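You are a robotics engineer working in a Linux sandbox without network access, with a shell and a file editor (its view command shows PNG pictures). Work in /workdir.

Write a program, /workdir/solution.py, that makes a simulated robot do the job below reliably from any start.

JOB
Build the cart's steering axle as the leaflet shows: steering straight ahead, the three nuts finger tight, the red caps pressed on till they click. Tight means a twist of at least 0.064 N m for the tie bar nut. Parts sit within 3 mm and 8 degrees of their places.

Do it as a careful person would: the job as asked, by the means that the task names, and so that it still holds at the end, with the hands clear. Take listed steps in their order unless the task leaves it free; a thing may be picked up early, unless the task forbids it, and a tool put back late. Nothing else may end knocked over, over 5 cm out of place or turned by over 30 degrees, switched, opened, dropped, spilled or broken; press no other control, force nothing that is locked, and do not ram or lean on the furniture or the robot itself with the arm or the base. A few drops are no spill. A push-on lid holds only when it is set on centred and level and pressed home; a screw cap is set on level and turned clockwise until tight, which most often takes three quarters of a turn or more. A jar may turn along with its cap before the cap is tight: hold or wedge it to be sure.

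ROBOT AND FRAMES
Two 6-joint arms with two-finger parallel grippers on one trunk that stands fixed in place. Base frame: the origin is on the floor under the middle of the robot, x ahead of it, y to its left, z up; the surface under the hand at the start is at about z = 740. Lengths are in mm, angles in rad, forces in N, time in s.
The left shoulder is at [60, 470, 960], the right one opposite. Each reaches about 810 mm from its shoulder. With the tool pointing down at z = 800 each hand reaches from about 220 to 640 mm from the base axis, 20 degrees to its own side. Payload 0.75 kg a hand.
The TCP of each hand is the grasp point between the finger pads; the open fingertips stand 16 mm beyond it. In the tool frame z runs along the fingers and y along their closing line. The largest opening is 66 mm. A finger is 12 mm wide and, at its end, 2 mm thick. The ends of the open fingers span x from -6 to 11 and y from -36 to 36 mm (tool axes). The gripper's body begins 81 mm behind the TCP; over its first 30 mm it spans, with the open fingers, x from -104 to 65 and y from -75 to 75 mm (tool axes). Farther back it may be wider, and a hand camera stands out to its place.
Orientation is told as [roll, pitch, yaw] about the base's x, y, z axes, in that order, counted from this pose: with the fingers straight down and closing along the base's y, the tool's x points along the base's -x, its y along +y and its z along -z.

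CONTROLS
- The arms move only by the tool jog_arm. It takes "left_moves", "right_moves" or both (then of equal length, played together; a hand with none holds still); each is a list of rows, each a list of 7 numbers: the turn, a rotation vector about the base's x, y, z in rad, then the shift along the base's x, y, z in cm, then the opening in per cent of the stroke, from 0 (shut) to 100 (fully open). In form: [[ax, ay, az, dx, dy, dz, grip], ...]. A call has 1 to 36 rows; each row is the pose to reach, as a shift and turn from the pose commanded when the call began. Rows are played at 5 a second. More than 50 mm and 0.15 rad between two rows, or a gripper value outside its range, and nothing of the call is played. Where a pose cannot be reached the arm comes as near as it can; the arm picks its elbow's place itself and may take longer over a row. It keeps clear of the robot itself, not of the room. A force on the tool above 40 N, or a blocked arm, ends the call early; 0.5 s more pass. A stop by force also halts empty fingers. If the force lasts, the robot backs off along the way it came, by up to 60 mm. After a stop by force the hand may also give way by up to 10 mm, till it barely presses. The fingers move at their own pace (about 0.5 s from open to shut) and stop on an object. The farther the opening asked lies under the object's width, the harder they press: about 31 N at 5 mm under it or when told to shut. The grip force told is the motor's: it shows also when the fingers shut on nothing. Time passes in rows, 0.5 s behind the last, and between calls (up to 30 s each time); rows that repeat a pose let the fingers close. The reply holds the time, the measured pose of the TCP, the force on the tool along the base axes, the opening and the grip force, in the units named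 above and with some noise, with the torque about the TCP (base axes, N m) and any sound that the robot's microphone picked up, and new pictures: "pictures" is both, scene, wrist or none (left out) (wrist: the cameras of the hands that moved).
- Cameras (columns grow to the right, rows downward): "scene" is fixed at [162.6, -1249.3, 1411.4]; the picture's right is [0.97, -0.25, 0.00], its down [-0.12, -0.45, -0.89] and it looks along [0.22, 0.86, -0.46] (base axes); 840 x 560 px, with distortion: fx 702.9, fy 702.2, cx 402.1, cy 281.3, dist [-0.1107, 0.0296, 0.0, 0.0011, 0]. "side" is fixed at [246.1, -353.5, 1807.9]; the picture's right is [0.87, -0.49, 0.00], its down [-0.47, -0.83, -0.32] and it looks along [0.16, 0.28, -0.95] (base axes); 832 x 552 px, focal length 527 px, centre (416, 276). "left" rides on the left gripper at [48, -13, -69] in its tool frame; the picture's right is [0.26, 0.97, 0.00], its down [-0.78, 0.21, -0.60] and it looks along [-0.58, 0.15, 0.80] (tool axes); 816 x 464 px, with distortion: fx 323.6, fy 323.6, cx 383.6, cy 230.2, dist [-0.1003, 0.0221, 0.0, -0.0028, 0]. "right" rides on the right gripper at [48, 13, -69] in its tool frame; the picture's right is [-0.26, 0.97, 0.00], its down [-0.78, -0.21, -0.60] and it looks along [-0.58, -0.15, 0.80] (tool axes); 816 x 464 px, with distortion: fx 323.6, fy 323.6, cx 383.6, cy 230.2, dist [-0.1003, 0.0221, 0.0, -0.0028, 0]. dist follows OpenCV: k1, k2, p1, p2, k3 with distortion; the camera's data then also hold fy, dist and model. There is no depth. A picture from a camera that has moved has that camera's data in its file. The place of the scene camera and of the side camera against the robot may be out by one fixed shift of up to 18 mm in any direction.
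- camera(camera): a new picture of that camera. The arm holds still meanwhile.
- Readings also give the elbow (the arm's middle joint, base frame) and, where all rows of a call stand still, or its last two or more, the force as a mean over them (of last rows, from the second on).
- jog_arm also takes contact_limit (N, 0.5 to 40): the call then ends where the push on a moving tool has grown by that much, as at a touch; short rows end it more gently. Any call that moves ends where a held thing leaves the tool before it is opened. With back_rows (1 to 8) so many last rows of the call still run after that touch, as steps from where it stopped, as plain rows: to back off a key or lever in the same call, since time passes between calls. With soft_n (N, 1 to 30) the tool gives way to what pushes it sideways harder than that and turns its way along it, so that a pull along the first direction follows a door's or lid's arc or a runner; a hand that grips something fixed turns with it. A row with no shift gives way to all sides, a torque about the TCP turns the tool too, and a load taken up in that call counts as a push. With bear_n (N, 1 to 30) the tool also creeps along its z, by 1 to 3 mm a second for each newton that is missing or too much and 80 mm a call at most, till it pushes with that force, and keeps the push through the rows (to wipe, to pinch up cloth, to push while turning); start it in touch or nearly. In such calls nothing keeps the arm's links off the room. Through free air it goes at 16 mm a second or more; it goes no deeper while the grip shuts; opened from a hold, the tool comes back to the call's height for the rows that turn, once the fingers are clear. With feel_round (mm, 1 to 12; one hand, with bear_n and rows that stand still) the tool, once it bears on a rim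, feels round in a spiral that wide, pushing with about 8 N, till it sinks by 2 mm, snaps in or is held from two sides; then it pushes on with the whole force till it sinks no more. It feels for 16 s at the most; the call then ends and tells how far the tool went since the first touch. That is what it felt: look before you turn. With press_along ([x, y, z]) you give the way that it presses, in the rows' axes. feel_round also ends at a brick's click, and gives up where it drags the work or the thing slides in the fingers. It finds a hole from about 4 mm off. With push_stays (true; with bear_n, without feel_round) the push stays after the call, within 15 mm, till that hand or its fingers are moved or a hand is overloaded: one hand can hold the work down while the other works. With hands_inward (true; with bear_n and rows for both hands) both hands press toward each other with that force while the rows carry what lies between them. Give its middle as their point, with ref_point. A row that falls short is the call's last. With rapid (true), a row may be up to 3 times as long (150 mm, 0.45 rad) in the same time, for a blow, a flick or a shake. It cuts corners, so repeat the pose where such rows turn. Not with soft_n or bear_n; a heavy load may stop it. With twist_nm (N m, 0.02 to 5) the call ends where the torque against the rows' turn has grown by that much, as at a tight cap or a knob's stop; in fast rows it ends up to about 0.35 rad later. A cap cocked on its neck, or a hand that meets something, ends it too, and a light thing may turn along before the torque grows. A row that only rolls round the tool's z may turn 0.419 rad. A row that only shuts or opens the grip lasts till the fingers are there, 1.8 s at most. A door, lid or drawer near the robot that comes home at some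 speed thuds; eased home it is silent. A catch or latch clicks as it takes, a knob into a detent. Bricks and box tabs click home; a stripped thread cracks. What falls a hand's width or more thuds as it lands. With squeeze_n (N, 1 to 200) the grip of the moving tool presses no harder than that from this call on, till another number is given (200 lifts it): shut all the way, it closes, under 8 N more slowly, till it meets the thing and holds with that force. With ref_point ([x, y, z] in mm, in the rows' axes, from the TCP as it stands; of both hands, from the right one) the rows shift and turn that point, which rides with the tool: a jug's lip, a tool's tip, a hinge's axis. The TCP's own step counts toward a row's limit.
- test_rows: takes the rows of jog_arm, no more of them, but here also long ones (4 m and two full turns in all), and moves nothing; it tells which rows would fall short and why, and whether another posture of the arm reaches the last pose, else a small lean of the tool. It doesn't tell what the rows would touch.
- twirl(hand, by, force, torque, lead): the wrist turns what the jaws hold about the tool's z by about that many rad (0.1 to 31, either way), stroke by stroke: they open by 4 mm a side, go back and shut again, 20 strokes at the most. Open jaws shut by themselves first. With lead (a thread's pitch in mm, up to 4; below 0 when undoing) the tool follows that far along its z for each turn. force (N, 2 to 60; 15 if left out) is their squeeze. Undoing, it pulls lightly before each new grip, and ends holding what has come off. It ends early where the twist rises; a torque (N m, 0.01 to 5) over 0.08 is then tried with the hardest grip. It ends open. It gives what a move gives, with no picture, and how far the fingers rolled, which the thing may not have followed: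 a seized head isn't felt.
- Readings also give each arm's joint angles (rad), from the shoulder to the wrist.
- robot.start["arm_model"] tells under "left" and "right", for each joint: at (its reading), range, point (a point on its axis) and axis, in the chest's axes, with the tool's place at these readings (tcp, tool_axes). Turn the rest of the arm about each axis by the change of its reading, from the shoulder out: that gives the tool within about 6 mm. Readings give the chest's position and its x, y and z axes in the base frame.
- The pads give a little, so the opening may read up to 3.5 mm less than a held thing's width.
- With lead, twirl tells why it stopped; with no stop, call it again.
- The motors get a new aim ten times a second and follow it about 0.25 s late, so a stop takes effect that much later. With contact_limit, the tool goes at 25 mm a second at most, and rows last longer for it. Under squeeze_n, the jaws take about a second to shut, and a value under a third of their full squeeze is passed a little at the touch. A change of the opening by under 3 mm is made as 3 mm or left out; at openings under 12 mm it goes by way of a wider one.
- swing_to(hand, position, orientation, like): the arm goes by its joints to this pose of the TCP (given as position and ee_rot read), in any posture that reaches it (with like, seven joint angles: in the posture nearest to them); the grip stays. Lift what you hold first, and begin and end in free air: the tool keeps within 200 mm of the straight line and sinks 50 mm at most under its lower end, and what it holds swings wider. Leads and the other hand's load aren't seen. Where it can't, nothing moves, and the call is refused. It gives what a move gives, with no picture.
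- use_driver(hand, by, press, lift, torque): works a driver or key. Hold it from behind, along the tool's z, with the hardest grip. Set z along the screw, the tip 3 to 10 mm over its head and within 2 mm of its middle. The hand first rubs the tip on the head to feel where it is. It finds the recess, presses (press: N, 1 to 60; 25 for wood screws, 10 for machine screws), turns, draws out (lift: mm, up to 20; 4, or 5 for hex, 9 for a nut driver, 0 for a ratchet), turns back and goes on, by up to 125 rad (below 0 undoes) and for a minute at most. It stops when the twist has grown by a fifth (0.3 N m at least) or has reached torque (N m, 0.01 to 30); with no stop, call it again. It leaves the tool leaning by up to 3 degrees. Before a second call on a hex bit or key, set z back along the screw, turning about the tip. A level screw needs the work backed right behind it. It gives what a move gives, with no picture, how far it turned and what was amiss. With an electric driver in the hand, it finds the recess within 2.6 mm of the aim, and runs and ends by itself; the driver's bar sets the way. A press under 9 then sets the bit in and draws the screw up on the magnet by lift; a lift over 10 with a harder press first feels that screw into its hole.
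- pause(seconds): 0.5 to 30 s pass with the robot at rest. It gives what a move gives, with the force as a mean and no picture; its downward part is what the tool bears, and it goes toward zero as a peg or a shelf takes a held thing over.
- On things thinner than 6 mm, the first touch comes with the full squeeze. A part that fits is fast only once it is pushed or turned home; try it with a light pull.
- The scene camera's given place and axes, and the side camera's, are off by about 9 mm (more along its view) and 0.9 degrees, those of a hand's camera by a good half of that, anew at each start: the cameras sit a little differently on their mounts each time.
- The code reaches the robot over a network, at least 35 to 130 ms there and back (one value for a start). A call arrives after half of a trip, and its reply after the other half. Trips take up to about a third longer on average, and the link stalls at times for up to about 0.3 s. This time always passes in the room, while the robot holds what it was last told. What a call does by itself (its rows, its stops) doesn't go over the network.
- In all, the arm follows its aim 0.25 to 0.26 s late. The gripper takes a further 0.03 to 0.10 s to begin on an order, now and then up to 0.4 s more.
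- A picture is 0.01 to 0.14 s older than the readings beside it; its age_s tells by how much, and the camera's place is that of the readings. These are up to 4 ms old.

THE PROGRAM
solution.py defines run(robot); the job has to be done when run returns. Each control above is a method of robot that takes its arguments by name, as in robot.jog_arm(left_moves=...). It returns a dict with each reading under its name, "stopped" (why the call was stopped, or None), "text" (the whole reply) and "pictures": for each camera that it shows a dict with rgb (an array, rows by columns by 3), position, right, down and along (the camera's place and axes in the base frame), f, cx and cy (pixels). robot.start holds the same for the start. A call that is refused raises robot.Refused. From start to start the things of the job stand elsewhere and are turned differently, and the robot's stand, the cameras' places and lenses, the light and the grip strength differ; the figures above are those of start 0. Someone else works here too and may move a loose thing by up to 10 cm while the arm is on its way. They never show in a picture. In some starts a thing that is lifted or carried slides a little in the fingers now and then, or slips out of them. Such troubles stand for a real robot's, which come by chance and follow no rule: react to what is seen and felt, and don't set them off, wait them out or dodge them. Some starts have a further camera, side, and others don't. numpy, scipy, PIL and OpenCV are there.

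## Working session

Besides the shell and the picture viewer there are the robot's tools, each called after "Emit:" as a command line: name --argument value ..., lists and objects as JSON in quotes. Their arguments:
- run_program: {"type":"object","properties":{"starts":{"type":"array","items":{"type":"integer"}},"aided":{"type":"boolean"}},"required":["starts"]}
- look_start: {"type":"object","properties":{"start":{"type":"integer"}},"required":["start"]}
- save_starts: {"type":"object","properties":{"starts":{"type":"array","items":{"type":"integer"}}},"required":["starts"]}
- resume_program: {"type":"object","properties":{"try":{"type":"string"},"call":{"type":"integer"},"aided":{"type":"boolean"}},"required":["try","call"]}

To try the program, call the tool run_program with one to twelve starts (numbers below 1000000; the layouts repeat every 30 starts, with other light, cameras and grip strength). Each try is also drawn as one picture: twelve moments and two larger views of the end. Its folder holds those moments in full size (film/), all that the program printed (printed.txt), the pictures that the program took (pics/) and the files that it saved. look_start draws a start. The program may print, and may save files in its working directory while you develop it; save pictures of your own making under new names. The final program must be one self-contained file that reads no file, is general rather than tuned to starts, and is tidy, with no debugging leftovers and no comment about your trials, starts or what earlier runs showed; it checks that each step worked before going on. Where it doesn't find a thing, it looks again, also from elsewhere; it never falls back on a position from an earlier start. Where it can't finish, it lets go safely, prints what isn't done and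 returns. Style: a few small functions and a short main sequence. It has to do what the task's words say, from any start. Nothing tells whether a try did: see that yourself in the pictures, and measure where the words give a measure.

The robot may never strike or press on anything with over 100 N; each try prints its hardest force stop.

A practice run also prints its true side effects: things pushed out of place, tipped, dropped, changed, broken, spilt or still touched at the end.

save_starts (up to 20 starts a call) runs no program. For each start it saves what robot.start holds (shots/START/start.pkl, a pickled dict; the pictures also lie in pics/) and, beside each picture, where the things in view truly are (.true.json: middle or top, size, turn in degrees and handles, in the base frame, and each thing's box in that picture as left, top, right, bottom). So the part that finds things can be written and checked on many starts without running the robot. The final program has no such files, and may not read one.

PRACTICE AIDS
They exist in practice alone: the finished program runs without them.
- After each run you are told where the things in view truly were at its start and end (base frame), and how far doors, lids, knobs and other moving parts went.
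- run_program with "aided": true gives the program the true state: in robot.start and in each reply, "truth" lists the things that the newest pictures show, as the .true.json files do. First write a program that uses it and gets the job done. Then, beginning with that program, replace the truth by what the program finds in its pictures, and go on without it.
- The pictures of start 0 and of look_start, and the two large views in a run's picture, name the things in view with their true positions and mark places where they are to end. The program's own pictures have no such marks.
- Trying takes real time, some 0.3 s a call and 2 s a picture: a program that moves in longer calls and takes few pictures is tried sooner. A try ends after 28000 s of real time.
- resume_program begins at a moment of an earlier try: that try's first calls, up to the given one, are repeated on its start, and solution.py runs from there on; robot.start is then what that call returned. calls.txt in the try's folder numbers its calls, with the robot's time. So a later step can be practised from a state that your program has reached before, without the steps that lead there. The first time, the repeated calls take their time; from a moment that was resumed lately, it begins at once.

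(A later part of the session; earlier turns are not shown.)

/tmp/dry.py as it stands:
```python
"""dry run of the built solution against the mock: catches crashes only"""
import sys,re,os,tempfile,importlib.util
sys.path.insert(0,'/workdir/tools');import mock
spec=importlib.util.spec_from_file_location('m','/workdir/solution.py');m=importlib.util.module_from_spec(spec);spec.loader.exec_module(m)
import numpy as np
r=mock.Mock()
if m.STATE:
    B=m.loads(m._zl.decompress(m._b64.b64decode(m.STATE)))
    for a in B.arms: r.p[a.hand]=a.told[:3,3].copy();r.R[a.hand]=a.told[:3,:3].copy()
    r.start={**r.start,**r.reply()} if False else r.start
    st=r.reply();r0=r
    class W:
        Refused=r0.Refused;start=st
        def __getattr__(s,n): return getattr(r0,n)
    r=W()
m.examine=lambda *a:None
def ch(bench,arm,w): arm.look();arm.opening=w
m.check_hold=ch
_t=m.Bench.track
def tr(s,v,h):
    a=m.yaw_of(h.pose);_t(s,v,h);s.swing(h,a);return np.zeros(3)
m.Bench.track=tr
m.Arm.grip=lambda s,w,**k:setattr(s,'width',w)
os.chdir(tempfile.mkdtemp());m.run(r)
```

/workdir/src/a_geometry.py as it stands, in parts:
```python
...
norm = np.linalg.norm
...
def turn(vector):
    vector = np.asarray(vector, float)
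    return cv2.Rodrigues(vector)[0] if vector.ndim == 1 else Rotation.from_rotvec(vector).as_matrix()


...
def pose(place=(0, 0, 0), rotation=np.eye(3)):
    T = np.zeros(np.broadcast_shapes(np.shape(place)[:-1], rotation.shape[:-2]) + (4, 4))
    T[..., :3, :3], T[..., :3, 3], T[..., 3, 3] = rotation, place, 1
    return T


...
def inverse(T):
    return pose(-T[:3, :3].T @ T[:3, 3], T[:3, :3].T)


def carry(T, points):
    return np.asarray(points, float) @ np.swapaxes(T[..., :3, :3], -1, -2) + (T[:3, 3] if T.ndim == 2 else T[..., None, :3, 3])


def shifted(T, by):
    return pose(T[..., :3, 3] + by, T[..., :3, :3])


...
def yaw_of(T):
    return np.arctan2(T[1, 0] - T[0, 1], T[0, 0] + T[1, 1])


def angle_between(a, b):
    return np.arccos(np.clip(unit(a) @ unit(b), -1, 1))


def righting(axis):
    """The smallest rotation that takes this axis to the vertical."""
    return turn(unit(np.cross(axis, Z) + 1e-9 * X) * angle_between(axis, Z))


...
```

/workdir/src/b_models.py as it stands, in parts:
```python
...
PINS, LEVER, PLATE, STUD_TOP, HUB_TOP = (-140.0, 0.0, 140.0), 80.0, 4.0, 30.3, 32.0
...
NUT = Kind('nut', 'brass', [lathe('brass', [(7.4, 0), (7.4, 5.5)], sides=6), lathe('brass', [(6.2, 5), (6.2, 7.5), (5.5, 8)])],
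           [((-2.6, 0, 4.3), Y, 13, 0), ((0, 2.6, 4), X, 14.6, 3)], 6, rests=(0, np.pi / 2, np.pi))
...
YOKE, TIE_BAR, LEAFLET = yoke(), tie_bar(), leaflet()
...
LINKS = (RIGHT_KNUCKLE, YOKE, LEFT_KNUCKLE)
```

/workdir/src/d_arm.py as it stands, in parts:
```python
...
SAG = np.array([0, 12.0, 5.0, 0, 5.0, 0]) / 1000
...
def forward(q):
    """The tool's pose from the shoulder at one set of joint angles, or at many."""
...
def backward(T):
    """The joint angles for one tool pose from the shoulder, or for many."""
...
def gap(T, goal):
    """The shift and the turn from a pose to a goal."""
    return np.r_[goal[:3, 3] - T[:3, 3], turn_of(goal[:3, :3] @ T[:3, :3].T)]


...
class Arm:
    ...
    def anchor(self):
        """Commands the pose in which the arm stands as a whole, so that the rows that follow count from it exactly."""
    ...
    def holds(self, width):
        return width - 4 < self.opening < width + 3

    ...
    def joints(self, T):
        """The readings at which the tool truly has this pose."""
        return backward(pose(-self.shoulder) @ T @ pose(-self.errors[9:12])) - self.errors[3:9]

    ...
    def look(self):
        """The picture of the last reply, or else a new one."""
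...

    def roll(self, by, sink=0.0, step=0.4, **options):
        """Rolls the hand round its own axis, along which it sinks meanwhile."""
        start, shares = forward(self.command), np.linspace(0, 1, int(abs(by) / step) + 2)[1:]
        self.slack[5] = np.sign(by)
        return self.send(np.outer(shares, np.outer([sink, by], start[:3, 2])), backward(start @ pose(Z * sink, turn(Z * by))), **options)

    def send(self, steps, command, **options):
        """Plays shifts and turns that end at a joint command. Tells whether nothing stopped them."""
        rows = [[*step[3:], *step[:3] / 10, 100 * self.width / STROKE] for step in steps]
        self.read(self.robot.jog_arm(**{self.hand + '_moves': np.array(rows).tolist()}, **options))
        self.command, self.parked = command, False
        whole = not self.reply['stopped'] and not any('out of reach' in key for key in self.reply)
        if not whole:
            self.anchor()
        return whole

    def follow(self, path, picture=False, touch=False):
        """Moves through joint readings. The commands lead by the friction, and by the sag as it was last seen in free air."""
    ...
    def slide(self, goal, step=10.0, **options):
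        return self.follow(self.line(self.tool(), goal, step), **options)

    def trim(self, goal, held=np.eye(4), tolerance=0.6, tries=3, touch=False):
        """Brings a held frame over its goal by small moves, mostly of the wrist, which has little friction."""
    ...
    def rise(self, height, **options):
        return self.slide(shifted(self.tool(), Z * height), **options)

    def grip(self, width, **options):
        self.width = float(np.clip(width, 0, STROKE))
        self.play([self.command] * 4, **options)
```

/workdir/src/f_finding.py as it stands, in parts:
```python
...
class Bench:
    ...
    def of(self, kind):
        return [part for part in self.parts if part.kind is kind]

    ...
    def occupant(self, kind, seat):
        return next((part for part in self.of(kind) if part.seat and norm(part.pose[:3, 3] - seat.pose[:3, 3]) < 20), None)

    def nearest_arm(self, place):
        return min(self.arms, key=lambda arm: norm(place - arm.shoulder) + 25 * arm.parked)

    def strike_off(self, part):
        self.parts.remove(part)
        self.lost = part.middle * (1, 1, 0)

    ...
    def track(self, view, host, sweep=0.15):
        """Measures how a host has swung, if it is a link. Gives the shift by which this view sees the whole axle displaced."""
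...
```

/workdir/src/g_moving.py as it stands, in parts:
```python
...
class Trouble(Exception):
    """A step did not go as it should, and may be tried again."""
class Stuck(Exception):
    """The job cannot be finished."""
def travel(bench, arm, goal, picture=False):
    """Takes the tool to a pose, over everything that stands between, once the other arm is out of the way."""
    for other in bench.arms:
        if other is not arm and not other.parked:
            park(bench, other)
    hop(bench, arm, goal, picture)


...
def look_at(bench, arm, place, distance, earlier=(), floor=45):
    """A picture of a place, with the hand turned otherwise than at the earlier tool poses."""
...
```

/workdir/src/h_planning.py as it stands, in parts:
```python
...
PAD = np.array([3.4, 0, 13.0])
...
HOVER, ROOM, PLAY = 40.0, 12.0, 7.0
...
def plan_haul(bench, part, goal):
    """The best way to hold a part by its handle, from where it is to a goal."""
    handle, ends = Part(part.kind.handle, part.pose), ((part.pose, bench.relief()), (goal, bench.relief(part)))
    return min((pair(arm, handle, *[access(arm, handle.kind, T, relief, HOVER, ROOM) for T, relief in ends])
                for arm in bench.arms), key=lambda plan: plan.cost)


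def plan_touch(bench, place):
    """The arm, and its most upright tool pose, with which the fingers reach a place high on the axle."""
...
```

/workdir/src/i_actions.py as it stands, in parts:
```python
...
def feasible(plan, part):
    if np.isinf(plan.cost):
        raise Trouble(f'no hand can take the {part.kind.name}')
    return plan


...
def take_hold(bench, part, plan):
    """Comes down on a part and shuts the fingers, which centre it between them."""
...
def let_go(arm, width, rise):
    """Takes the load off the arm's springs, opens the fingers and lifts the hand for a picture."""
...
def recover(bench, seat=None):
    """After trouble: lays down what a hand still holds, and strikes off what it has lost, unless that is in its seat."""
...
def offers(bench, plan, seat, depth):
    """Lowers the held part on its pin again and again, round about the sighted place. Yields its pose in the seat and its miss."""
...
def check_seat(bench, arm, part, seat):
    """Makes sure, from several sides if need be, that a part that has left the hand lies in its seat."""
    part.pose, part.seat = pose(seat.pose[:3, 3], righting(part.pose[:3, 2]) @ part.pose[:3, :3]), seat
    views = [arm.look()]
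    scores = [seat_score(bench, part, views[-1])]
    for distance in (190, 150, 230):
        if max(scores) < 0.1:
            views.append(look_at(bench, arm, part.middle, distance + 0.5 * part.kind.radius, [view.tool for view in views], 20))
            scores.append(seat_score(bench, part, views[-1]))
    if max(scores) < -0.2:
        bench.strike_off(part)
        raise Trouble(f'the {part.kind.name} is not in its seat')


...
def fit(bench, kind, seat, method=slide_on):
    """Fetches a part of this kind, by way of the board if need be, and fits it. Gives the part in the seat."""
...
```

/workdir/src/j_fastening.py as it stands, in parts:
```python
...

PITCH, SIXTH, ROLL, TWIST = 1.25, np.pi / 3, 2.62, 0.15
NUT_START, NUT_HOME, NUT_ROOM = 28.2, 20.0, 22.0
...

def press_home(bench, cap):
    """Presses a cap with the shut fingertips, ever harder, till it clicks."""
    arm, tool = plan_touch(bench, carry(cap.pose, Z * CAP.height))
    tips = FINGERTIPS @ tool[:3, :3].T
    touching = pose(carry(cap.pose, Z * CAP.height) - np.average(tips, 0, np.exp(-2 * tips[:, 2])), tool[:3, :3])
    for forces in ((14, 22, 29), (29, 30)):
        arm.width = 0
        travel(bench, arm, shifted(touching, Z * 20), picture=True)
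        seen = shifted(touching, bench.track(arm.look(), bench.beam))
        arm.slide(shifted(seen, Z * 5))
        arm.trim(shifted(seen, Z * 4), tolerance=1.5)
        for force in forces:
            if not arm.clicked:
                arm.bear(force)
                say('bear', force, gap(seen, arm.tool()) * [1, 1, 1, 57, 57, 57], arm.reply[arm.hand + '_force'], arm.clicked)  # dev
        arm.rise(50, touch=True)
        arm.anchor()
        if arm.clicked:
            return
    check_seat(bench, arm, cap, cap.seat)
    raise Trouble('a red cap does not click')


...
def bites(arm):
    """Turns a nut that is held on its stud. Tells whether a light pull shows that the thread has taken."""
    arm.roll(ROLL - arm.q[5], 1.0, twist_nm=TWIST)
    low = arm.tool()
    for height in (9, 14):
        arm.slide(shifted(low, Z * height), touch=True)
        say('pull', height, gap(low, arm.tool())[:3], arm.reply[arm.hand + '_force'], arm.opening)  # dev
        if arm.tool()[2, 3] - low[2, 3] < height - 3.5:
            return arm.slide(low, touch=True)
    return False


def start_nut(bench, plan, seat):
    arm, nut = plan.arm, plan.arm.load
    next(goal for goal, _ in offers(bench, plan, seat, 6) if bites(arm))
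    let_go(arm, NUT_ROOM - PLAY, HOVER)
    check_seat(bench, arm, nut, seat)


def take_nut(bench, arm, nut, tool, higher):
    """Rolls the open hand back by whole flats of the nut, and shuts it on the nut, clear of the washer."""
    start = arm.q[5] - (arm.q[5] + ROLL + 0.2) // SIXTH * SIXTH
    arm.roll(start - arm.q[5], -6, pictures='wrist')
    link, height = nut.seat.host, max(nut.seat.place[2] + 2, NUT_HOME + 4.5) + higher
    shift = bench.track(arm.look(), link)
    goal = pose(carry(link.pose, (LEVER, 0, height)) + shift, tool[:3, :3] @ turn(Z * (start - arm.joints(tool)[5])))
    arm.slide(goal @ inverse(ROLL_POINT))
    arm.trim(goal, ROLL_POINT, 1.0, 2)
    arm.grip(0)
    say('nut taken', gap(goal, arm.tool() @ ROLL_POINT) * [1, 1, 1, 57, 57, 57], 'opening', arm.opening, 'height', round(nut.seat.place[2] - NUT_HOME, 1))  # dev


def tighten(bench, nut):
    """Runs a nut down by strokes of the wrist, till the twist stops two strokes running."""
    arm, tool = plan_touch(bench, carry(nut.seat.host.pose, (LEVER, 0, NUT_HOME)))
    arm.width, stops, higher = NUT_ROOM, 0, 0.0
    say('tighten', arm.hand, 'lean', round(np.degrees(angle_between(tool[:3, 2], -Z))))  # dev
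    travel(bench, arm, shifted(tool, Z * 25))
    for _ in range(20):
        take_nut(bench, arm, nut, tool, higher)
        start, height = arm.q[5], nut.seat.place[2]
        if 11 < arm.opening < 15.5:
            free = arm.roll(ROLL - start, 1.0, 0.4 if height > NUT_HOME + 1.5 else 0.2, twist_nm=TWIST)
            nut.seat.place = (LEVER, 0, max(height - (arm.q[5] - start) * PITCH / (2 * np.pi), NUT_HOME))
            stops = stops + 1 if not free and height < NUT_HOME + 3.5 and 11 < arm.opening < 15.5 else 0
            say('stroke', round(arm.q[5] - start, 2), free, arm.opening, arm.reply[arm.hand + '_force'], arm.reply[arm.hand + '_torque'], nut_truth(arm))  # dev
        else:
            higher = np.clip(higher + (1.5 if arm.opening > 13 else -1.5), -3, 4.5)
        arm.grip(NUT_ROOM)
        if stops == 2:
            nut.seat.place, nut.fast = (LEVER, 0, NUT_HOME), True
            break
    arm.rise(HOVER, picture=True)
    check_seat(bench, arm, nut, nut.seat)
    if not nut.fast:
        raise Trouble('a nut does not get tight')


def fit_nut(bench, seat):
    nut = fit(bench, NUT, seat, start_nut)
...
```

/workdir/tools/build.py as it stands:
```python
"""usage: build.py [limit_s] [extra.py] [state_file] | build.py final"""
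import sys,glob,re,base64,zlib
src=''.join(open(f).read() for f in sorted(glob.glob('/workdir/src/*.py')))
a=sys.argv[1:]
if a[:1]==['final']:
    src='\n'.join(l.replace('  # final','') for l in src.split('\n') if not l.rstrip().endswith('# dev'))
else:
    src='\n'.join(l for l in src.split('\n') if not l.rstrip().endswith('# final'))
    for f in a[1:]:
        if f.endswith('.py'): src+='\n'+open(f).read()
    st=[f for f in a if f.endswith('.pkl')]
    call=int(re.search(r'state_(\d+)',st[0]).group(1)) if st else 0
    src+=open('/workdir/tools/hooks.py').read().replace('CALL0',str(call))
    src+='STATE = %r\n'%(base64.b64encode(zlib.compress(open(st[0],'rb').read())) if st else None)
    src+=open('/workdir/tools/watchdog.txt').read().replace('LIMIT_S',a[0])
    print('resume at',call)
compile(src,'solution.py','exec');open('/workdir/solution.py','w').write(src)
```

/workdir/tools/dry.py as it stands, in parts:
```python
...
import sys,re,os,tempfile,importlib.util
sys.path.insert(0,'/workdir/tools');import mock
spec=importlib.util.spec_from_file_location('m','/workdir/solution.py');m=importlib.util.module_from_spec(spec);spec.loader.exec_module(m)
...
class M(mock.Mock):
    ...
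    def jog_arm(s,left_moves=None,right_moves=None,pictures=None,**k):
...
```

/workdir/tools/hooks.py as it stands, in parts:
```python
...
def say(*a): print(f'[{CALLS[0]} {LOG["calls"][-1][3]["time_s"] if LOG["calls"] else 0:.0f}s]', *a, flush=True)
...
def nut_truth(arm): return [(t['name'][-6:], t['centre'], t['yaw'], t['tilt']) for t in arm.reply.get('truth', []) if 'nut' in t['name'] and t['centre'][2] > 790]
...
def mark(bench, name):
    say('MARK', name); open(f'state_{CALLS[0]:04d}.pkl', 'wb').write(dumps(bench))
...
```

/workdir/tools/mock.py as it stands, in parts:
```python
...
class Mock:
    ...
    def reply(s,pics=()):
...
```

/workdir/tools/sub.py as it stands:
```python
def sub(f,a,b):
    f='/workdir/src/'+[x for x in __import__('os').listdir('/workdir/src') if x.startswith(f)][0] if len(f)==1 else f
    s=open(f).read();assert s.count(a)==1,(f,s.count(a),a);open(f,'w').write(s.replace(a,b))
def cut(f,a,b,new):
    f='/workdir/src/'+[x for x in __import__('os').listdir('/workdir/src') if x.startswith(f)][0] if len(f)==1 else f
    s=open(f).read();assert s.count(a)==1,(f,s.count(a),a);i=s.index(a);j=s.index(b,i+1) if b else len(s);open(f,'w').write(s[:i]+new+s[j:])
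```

View /workdir/runs/022_start0/film.png

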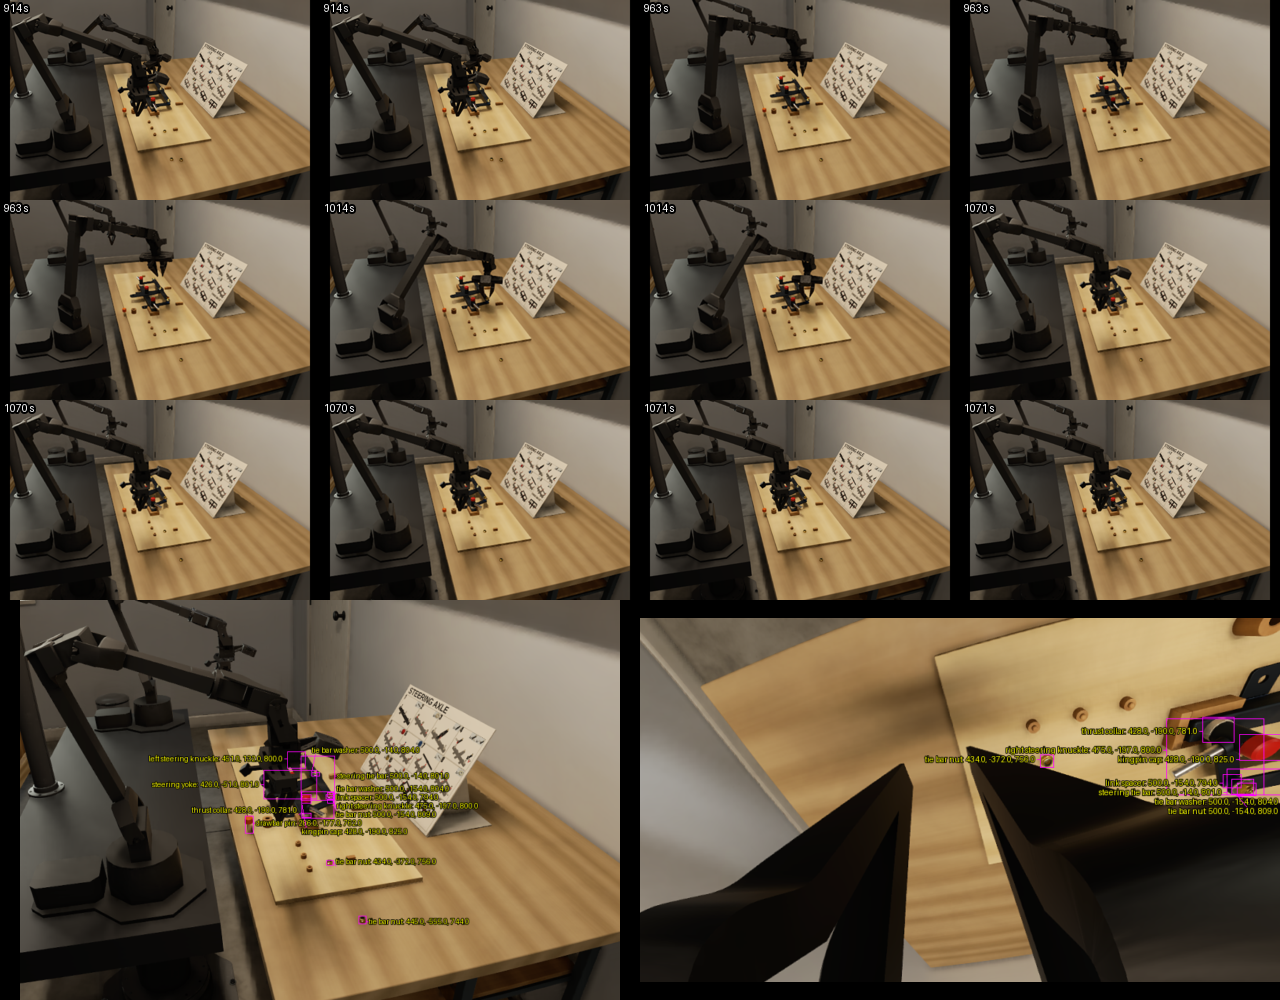

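```bash
cd /workdir; cat > /tmp/e2.py <<'E'
import sys; sys.path.insert(0,'/workdir/tools')
from sub import *
cut('d','    def roll(','    def send(','''    def roll(self, by, shift, step=0.4, **options):
        """Rolls the hand round its own axis, while it creeps by a shift."""
        start, shares = forward(self.command), np.linspace(0, 1, int(max(abs(by) / step, norm(shift) / 0.9)) + 2)[1:]
        end, self.slack[5] = shifted(start @ pose(rotation=turn(Z * by)), shift), np.sign(by)
        return self.send(np.outer(shares, np.r_[shift, by * start[:3, 2]]), backward(end), **options)

''')
sub('i','''    """Makes sure, from several sides if need be, that a part that has left the hand lies in its seat."""
    part.pose, part.seat = pose(seat.pose[:3, 3], righting(part.pose[:3, 2]) @ part.pose[:3, :3]), seat
    views = [arm.look()]
''','''    """Makes sure, from several sides if need be, that a part that has left the hand lies in its seat. A nut is felt for later."""
    part.pose, part.seat = pose(seat.pose[:3, 3], righting(part.pose[:3, 2]) @ part.pose[:3, :3]), seat
    views = [arm.look()]
    if part.kind is NUT:
        bench.track(views[0], seat.host, 0.3)
        return
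''')
cut('j','PITCH, SIXTH','def press_home','''PITCH, SIXTH, ROLL, TWIST = 1.25, np.pi / 3, 2.62, 0.13
NUT_START, NUT_HOME, NUT_ROOM = 27.3, 20.0, 30.0
NUT_POINT = np.array([2.5, 0, PAD[2]])


''')
sub('j',"arm.roll(ROLL - arm.q[5], 1.0, twist_nm=TWIST)","arm.roll(ROLL - arm.q[5], -Z, twist_nm=TWIST)")
sub('j',"offers(bench, plan, seat, 6)","offers(bench, plan, seat, 6)")
cut('j','def take_nut(',None,'''def take_nut(bench, arm, nut, tool, higher):
    """Rolls the open hand back by whole flats of the nut, and shuts it on the nut, clear of the washer. Tells whether it has it."""
    start = arm.q[5] - (arm.q[5] + ROLL + 0.2) // SIXTH * SIXTH
    arm.roll(start - arm.q[5], 8 * Z, pictures='wrist')
    link, height = nut.seat.host, max(nut.seat.place[2] + 2, NUT_HOME + 4.5) + higher
    shift = bench.track(arm.look(), link, 0.3)
    goal = pose(carry(link.pose, (LEVER, 0, height)) + shift, tool[:3, :3] @ turn(Z * (start - arm.joints(tool)[5])))
    arm.slide(goal @ pose(-NUT_POINT))
    arm.trim(goal, pose(NUT_POINT), 1.2, 2)
    arm.grip(0)
    say('nut taken', gap(goal, arm.tool() @ pose(NUT_POINT)) * [1, 1, 1, 57, 57, 57], 'opening', arm.opening, 'height', round(nut.seat.place[2] - NUT_HOME, 1))  # dev
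    return on_nut(arm)


def on_nut(arm):
    return 11 < arm.opening < 15.5


def stroke(arm, nut, angle, proof):
    """Turns the held nut on, and draws its stud toward the steering angle meanwhile. Tells whether the twist stopped it."""
    start, height, link = arm.q[5], nut.seat.place[2], nut.seat.host
    by, step = (1.8, 0.08) if proof else (ROLL - start, 0.4 if height > NUT_HOME + 1.6 else 0.16)
    draw = link.pose[:3, 1] * np.clip(LEVER * (angle - yaw_of(link.pose)), -4, 4) * (not proof)
    orbit = arm.tool()[:3, :3] @ (turn(Z * by) @ NUT_POINT - NUT_POINT)
    free = arm.roll(by, draw - orbit - Z * by * PITCH / (2 * np.pi), step, twist_nm=TWIST)
    nut.seat.place = (LEVER, 0, max(height - (arm.q[5] - start) * PITCH / (2 * np.pi), NUT_HOME))
    say('stroke', proof, round(arm.q[5] - start, 2), free, arm.opening, arm.reply[arm.hand + '_force'], arm.reply[arm.hand + '_torque'], nut_truth(arm))  # dev
    return not free and on_nut(arm)


def tighten(bench, nut, angle):
    """Runs a nut down by strokes of the wrist, till the twist stops a stroke and then a slow one with a new grip."""
    arm, tool = plan_touch(bench, carry(nut.seat.host.pose, (LEVER, 0, NUT_HOME)))
    arm.width, stopped, higher, misses = NUT_ROOM, False, 0.0, 0
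    say('tighten', arm.hand, 'lean', round(np.degrees(angle_between(tool[:3, 2], -Z))))  # dev
    travel(bench, arm, shifted(tool, Z * 25))
    for _ in range(22):
        if take_nut(bench, arm, nut, tool, higher):
            proof, misses = stopped, 0
            stopped = stroke(arm, nut, angle, proof)
            nut.fast = proof and stopped and nut.seat.place[2] < NUT_HOME + 2.5
        else:
            higher, misses = np.clip(higher + (1.5 if arm.opening > 13 else -1.5), -3, 4.5), misses + 1
        lost = not on_nut(arm)
        arm.grip(NUT_ROOM)
        if lost or nut.fast:
            arm.rise(HOVER if nut.fast else 15, picture=True)
            bench.track(arm.look(), nut.seat.host, 0.45)
        if nut.fast:
            return
        if misses > 3:
            bench.strike_off(nut)
            raise Trouble('the nut is not on its stud')
    raise Trouble('the nut does not get tight')


def handy_angle(bench, link):
    """The steering angle, as small as may be, at which a hand stands nearly upright over a link's stud."""
    def cost(angle):
        _, tool = plan_touch(bench, link.pose[:3, 3] + turn(Z * angle) @ (LEVER, 0, NUT_HOME))
        return max(angle_between(tool[:3, 2], -Z), 0.1) + 0.15 * abs(angle)
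    return min(np.arange(-3, 4) * 0.2, key=cost)


def fit_nut(bench, seat):
    recover(bench, seat)
    angle = handy_angle(bench, seat.host)
    if not bench.occupant(NUT, seat) and abs(yaw_of(seat.host.pose) - angle) > 0.25:
        stands_at(bench, bench.of(YOKE)[0], angle, 0.1)
    nut = fit(bench, NUT, seat, start_nut)
    if not nut.fast:
        mark(bench, 'tighten')  # dev
        tighten(bench, nut, angle)


def steer(bench, link, angle, tolerance):
    """Swings a link to an angle by its handle, watching it, as the arm may give way before the link does."""
    plan = feasible(plan_haul(bench, link, pose(link.pose[:3, 3], turn(Z * angle))), link)
    arm, aim, way = plan.arm, yaw_of(link.pose), np.sign(angle - yaw_of(link.pose))
    take_hold(bench, link, plan)
    own, arm.load = inverse(arm.held), None
    for _ in range(30):
        left = way * (angle - yaw_of(link.pose))
        if left < tolerance / 2 or not arm.holds(plan.width) or abs(aim - yaw_of(link.pose)) > 0.5:
            break
        step = way * np.clip(left, 0.015, 0.1)
        aim += step
        rotation = turn(Z * (yaw_of(link.pose) + step)) @ own[:3, :3]
        arm.follow([arm.joints(pose(link.pose[:3, 3] + turn(Z * aim) @ own[:3, 3], rotation))], picture=True, touch=True)
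        bench.track(arm.look(), link)
        say('steer', round(np.degrees(aim), 1), arm.reply[arm.hand + '_force'], arm.opening)  # dev
    let_go(arm, plan.width + 5, HOVER)


def stands_at(bench, link, angle, tolerance):
    """Looks whether a link stands at an angle, and steers it there if it does not."""
    place = carry(link.pose, (40, 0, 0))
    bench.track(look_at(bench, bench.nearest_arm(place), place, 170, floor=20), link, 0.45)
    stands = abs(yaw_of(link.pose) - angle) < tolerance
    if not stands:
        steer(bench, link, angle, tolerance)
    return stands


def straighten(bench, tolerance):
    """Sets the steering straight ahead, till all three links are seen to stand so."""
    mark(bench, 'straighten')  # dev
    for slack in np.linspace(1, 1.8, 6):
        if all([stands_at(bench, link, 0, tolerance * slack) for link in links(bench)]):
            return
    raise Stuck('the steering does not come straight')


def links(bench):
    return [bench.of(kind)[0] for kind in LINKS]
''')
E
python3 /tmp/e2.py
cat > tools/r1.py <<'E'
def fixup(b):
    b.rank = 7
    for a in b.arms:
        a.lead = -SAG; a.anchor()
    a = b.arms[1]; T = forward(a.command)
    for v in ([0.09,0,0],[0.12,0,0],[0.15,0,0],[0.19,0,0],[0,0,0.15],[0,0,0.19]):
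        try:
            a.robot.jog_arm(left_moves=[[*(T[:3,2]*0.4), *v, 50],[0,0,0,0,0,0,50]]); say('roll ok', v)
        except a.robot.Refused as e: say('refused', v, e)
E
python3 tools/build.py 2400 tools/r1.py runs/017_start0/state_0497.pkl; timeout 60 python3 tools/dry.py 2>&1 | cut -c1-200 | grep -v -e track -e taken -e twist | head -70
```

```text
resume at 497
[500 0s] roll ok [0.09, 0, 0]
[501 0s] roll ok [0.12, 0, 0]
[502 0s] roll ok [0.15, 0, 0]
[503 0s] roll ok [0.19, 0, 0]
[504 0s] roll ok [0, 0, 0.15]
[505 0s] roll ok [0, 0, 0.19]
[505 0s] MARK nut
[508 0s] plan right 0.3 True [  79.96 -137.33   60.  ] tilt 0
[511 0s] at grasp [-0.  0. -0.  0.  0.  0.]
[512 0s] gripped [-0.  0. -0.  0.  0.  0.] 13 of 13.0
[516 0s] lined up [0. 0.] [-0.   0.   6.5  0.   0.  -0. ]
[517 0s] threading [-0.  0. -3.  0.  0. -0.] rise 3.0 [0.7, -0.2, -0.4]
[519 0s] pull 9 [-0.  0.  9.] [0.7, -0.2, -0.4] 13
[520 0s] pull 14 [-0.  0. 14.] [0.7, -0.2, -0.4] 13
[523 0s] MARK tighten
[523 0s] tighten right lean 0
[528 0s] stroke False 4.62 True 13 [0.7, -0.2, -0.4] [-0.01, -0.02, 0.01] []
[533 0s] stroke False 5.23 True 13 [0.7, -0.2, -0.4] [-0.01, -0.02, 0.01] []
[538 0s] stroke False 5.23 True 13 [0.7, -0.2, -0.4] [-0.01, -0.02, 0.01] []
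[543 0s] stroke False 5.23 True 13 [0.7, -0.2, -0.4] [-0.01, -0.02, 0.01] []
[548 0s] stroke False 5.23 True 13 [0.7, -0.2, -0.4] [-0.01, -0.02, 0.01] []
[553 0s] stroke False 5.23 True 13 [0.7, -0.2, -0.4] [-0.01, -0.02, 0.01] []
[559 0s] stroke False 5.23 False 13 [0.7, -0.2, -0.4] [-0.01, -0.02, 0.01] []
[565 0s] stroke True 1.8 False 13 [0.7, -0.2, -0.4] [-0.01, -0.02, 0.01] []
[572 0s] at grasp [ 0.  0.  0. -0. -0. -0.]
[573 0s] gripped [-0. -0.  0. -0.  0.  0.] 13 of 32.0
[574 0s] steer -2.7 [0.7, -0.2, -0.4] 13
[575 0s] steer -8.4 [0.7, -0.2, -0.4] 13
[576 0s] steer -14.1 [0.7, -0.2, -0.4] 13
[577 0s] steer -19.9 [0.7, -0.2, -0.4] 13
[578 0s] steer -25.6 [0.7, -0.2, -0.4] 13
[579 0s] steer -31.3 [0.7, -0.2, -0.4] 13
[582 0s] MARK nut
[584 0s] plan right 22.0 True [79.89  4.27 60.  ] tilt 15
[587 0s] at grasp [-0.33  0.05 -0.14  0.01  0.05  0.  ]
[589 0s] gripped [ 0.04 -0.01 -2.98 -0.   -0.01  0.  ] 13 of 13.0
[593 0s] lined up [0. 0.] [-0.   0.   6.5 -0.   0.   0. ]
[594 0s] threading [-0.  0. -3.  0.  0.  0.] rise 3.0 [0.7, -0.2, -0.4]
[596 0s] pull 9 [ 0.12 -0.11  9.03] [0.7, -0.2, -0.4] 13
[597 0s] pull 14 [ 0.  0. 14.] [0.7, -0.2, -0.4] 13
[600 0s] MARK tighten
[600 0s] tighten right lean 10
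[605 0s] stroke False 4.62 True 13 [0.7, -0.2, -0.4] [-0.01, -0.02, 0.01] []
[610 0s] stroke False 5.23 True 13 [0.7, -0.2, -0.4] [-0.01, -0.02, 0.01] []
[615 0s] stroke False 5.23 True 13 [0.7, -0.2, -0.4] [-0.01, -0.02, 0.01] []
[620 0s] stroke False 5.23 True 13 [0.7, -0.2, -0.4] [-0.01, -0.02, 0.01] []
[625 0s] stroke False 5.23 True 13 [0.7, -0.2, -0.4] [-0.01, -0.02, 0.01] []
[630 0s] stroke False 5.23 True 13 [0.7, -0.2, -0.4] [-0.01, -0.02, 0.01] []
[636 0s] stroke False 5.23 False 13 [0.7, -0.2, -0.4] [-0.01, -0.02, 0.01] []
[642 0s] stroke True 1.8 False 13 [0.7, -0.2, -0.4] [-0.01, -0.02, 0.01] []
[644 0s] MARK nut
[646 0s] plan right 3.1 False [-72.  40.  -0.] tilt 8
[649 0s] at grasp [-0. -0.  0.  0. -0.  0.]
[650 0s] gripped [-0. -0.  0. -0. -0.  0.] 13 of 13.0
[654 0s] set down [ 0. -0. -1.  0. -0. -0.]
[657 0s] MARK nut
[660 0s] plan left 0.8 True [ 79.78 145.87  60.  ] tilt 0
[663 0s] at grasp [ 0. -0.  0.  0. -0. -0.]
[664 0s] gripped [ 0. -0.  0.  0. -0. -0.] 13 of 13.0
[668 0s] lined up [0. 0.] [ 0.   0.   6.5 -0.  -0.   0. ]
[669 0s] threading [ 0.  0. -3.  0.  0.  0.] rise 3.0 [-0.8, -0.1, -0.3]
[671 0s] pull 9 [-0.  0.  9.] [-0.8, -0.1, -0.3] 13
[672 0s] pull 14 [-0.  0. 14.] [-0.8, -0.1, -0.3] 13
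[675 0s] MARK tighten
[675 0s] tighten left lean 1
[680 0s] stroke False 4.7 True 13 [-0.8, -0.1, -0.3] [0.02, -0.02, -0.04] []
[685 0s] stroke False 5.23 True 13 [-0.8, -0.1, -0.3] [0.02, -0.02, -0.04] []
[690 0s] stroke False 5.23 True 13 [-0.8, -0.1, -0.3] [0.02, -0.02, -0.04] []
[695 0s] stroke False 5.23 True 13 [-0.8, -0.1, -0.3] [0.02, -0.02, -0.04] []
[700 0s] stroke False 5.23 True 13 [-0.8, -0.1, -0.3] [0.02, -0.02, -0.04] []
```

Emit:
resume_program --try "017_start0" --call 497 --aided true

```text
start 0: the program ran to its end; ended at 1641 s after 381 calls; force stops 0; side effects: none; picture: runs/023_start0/film.png
truly, at the start (base frame, mm): left steering knuckle middle [553.0, 240.0, 768.0], turned 54.0 degrees; right steering knuckle middle [601.0, -301.0, 768.0], turned 23.0 degrees; steering yoke middle [551.0, -456.0, 768.0], turned 80.0 degrees; steering tie bar middle [581.0, -50.0, 768.0], turned -90.0 degrees; thrust collar middle [397.0, 170.0, 756.0], turned 20.0 degrees; link spacer middle [361.0, 127.0, 757.0], turned -2.0 degrees; tie bar washer middle [385.0, -282.0, 762.0], turned -90.0 degrees; thrust collar middle [304.0, 253.0, 756.0], turned 137.0 degrees; link spacer middle [392.0, 262.0, 757.0], turned 93.0 degrees; tie bar washer middle [385.0, -334.0, 762.0], turned -90.0 degrees; thrust collar middle [315.0, 322.0, 756.0], turned -114.0 degrees; link spacer middle [433.0, 384.0, 748.0], turned 178.0 degrees; tie bar washer middle [385.0, -386.0, 762.0], turned -90.0 degrees; drawbar pin middle [286.0, -177.0, 762.0], turned -132.0 degrees; tie bar nut middle [410.0, -542.0, 744.0], turned 70.0 degrees; kingpin cap middle [527.0, 36.0, 759.0], turned -104.0 degrees
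truly, at the end (base frame, mm): left steering knuckle middle [460.0, 125.0, 800.0], turned -79.0 degrees; right steering knuckle middle [472.0, -209.0, 800.0], turned -78.0 degrees; steering yoke middle [426.0, -50.0, 801.0], turned -79.0 degrees; steering tie bar middle [507.0, -34.0, 801.0], turned -90.0 degrees; tie bar washer middle [507.0, 106.0, 804.0], turned -22.0 degrees; link spacer middle [507.0, -174.0, 794.0], turned 27.0 degrees; tie bar washer middle [507.0, -174.0, 804.0], turned -62.0 degrees; thrust collar middle [429.0, -190.0, 781.0], turned 173.0 degrees; link spacer middle [506.0, 106.0, 794.0], turned 171.0 degrees; tie bar washer middle [507.0, -34.0, 804.0], turned -99.0 degrees; drawbar pin middle [286.0, -177.0, 762.0], turned -132.0 degrees; tie bar nut middle [507.0, -174.0, 809.0], turned 131.0 degrees; kingpin cap middle [428.0, -190.0, 825.0], turned -143.0 degrees; tie bar nut middle [507.0, -34.0, 809.0], turned 82.0 degrees; kingpin cap middle [428.0, 90.0, 825.0], turned 135.0 degrees; tie bar nut middle [550.0, -45.0, 756.0], turned -148.0 degrees
6 -0.08 -0.11] 14.2
[847 1580s] nut taken [ 1.41  0.92  0.54  0.97 -1.02  0.09] opening 12.2 height 0.3
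[848 1584s] CALL jog_arm stopped in row 14 (right hand): the torque grew by the amount asked; the commanded pose is now the measured one []
[849 1584s] stroke False 2.02 False 12.6 [-5.2, -3.8, 4.1] [-0.02, 0.13, 0.06] [('ar nut', [506.0, -171.0, 809.0], 133.0, 1), ('ar nut', [506.0, -30.0, 809.0], 84.0, 1)]
[851 1588s] track yoke 0.45 [ 0.21 -0.43 -0.65] 13.6
[855 1594s] nut taken [ 1.11  0.8   1.25  0.83 -0.82  0.6 ] opening 12.5 height 0.0
[856 1597s] CALL jog_arm stopped in row 9 (right hand): the held thing left the tool; the commanded pose is now the measured one []
[857 1598s] stroke True 0.68 False 0.0 [0.6, -1.0, 1.7] [0.03, -0.11, -0.01] [('ar nut', [507.0, -175.0, 809.0], 130.0, 1), ('ar nut', [506.0, -33.0, 809.0], 83.0, 1)]
[859 1601s] track yoke 0.61 [-0.59  0.4  -0.07] 11.9
[860 1604s] track yoke 0.56 [-1.46 -0.42 -0.27] 11.3
[864 1610s] nut taken [ 0.96 -0.19  0.61  0.63 -0.29 -0.24] opening 13.8 height 0.0
[865 1611s] CALL jog_arm stopped in row 4 (right hand): the torque grew by the amount asked; the commanded pose is now the measured one []
[866 1612s] stroke False 0.3 False 12.7 [4.8, 4.8, 7.3] [-0.27, 0.28, 0.02] [('ar nut', [507.0, -172.0, 809.0], 132.0, 1), ('ar nut', [506.0, -33.0, 809.0], 83.0, 1)]
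[868 1616s] track yoke 0.5 [-0.72 -0.36  0.31] 11.8
[871 1620s] nut taken [ 0.33  0.87 -0.1   0.25 -0.44  0.75] opening 12.5 height 0.0
[872 1621s] CALL jog_arm stopped in row 3 (right hand): the torque grew by the amount asked; the commanded pose is now the measured one []
[873 1622s] stroke True 0.02 False 12.3 [-4.6, -4.6, -1.8] [-0.06, -0.11, 0.03] [('ar nut', [507.0, -174.0, 809.0], 131.0, 1), ('ar nut', [507.0, -35.0, 810.0], 81.0, 1)]
[875 1625s] track yoke 0.52 [-0.89 -0.75 -0.12] 10.8
[875 1625s] MARK nut
Trying again, as no hand can take the nut.
[875 1625s] MARK nut
Trying again, as no hand can take the nut.
[875 1625s] MARK nut
Trying again, as no hand can take the nut.
[875 1625s] MARK nut
Trying again, as no hand can take the nut.
[875 1625s] MARK nut
Trying again, as no hand can take the nut.
[875 1625s] MARK nut
Trying again, as no hand can take the nut.
[875 1625s] MARK nut
Trying again, as no hand can take the nut.
[875 1625s] MARK nut
Trying again, as no hand can take the nut.
Stopped, as no hand can take the nut. Not done: the nuts, the drawbar pin, steering straight ahead.
[878 1641s] MARK end
real s 1718 cpu s 54
```

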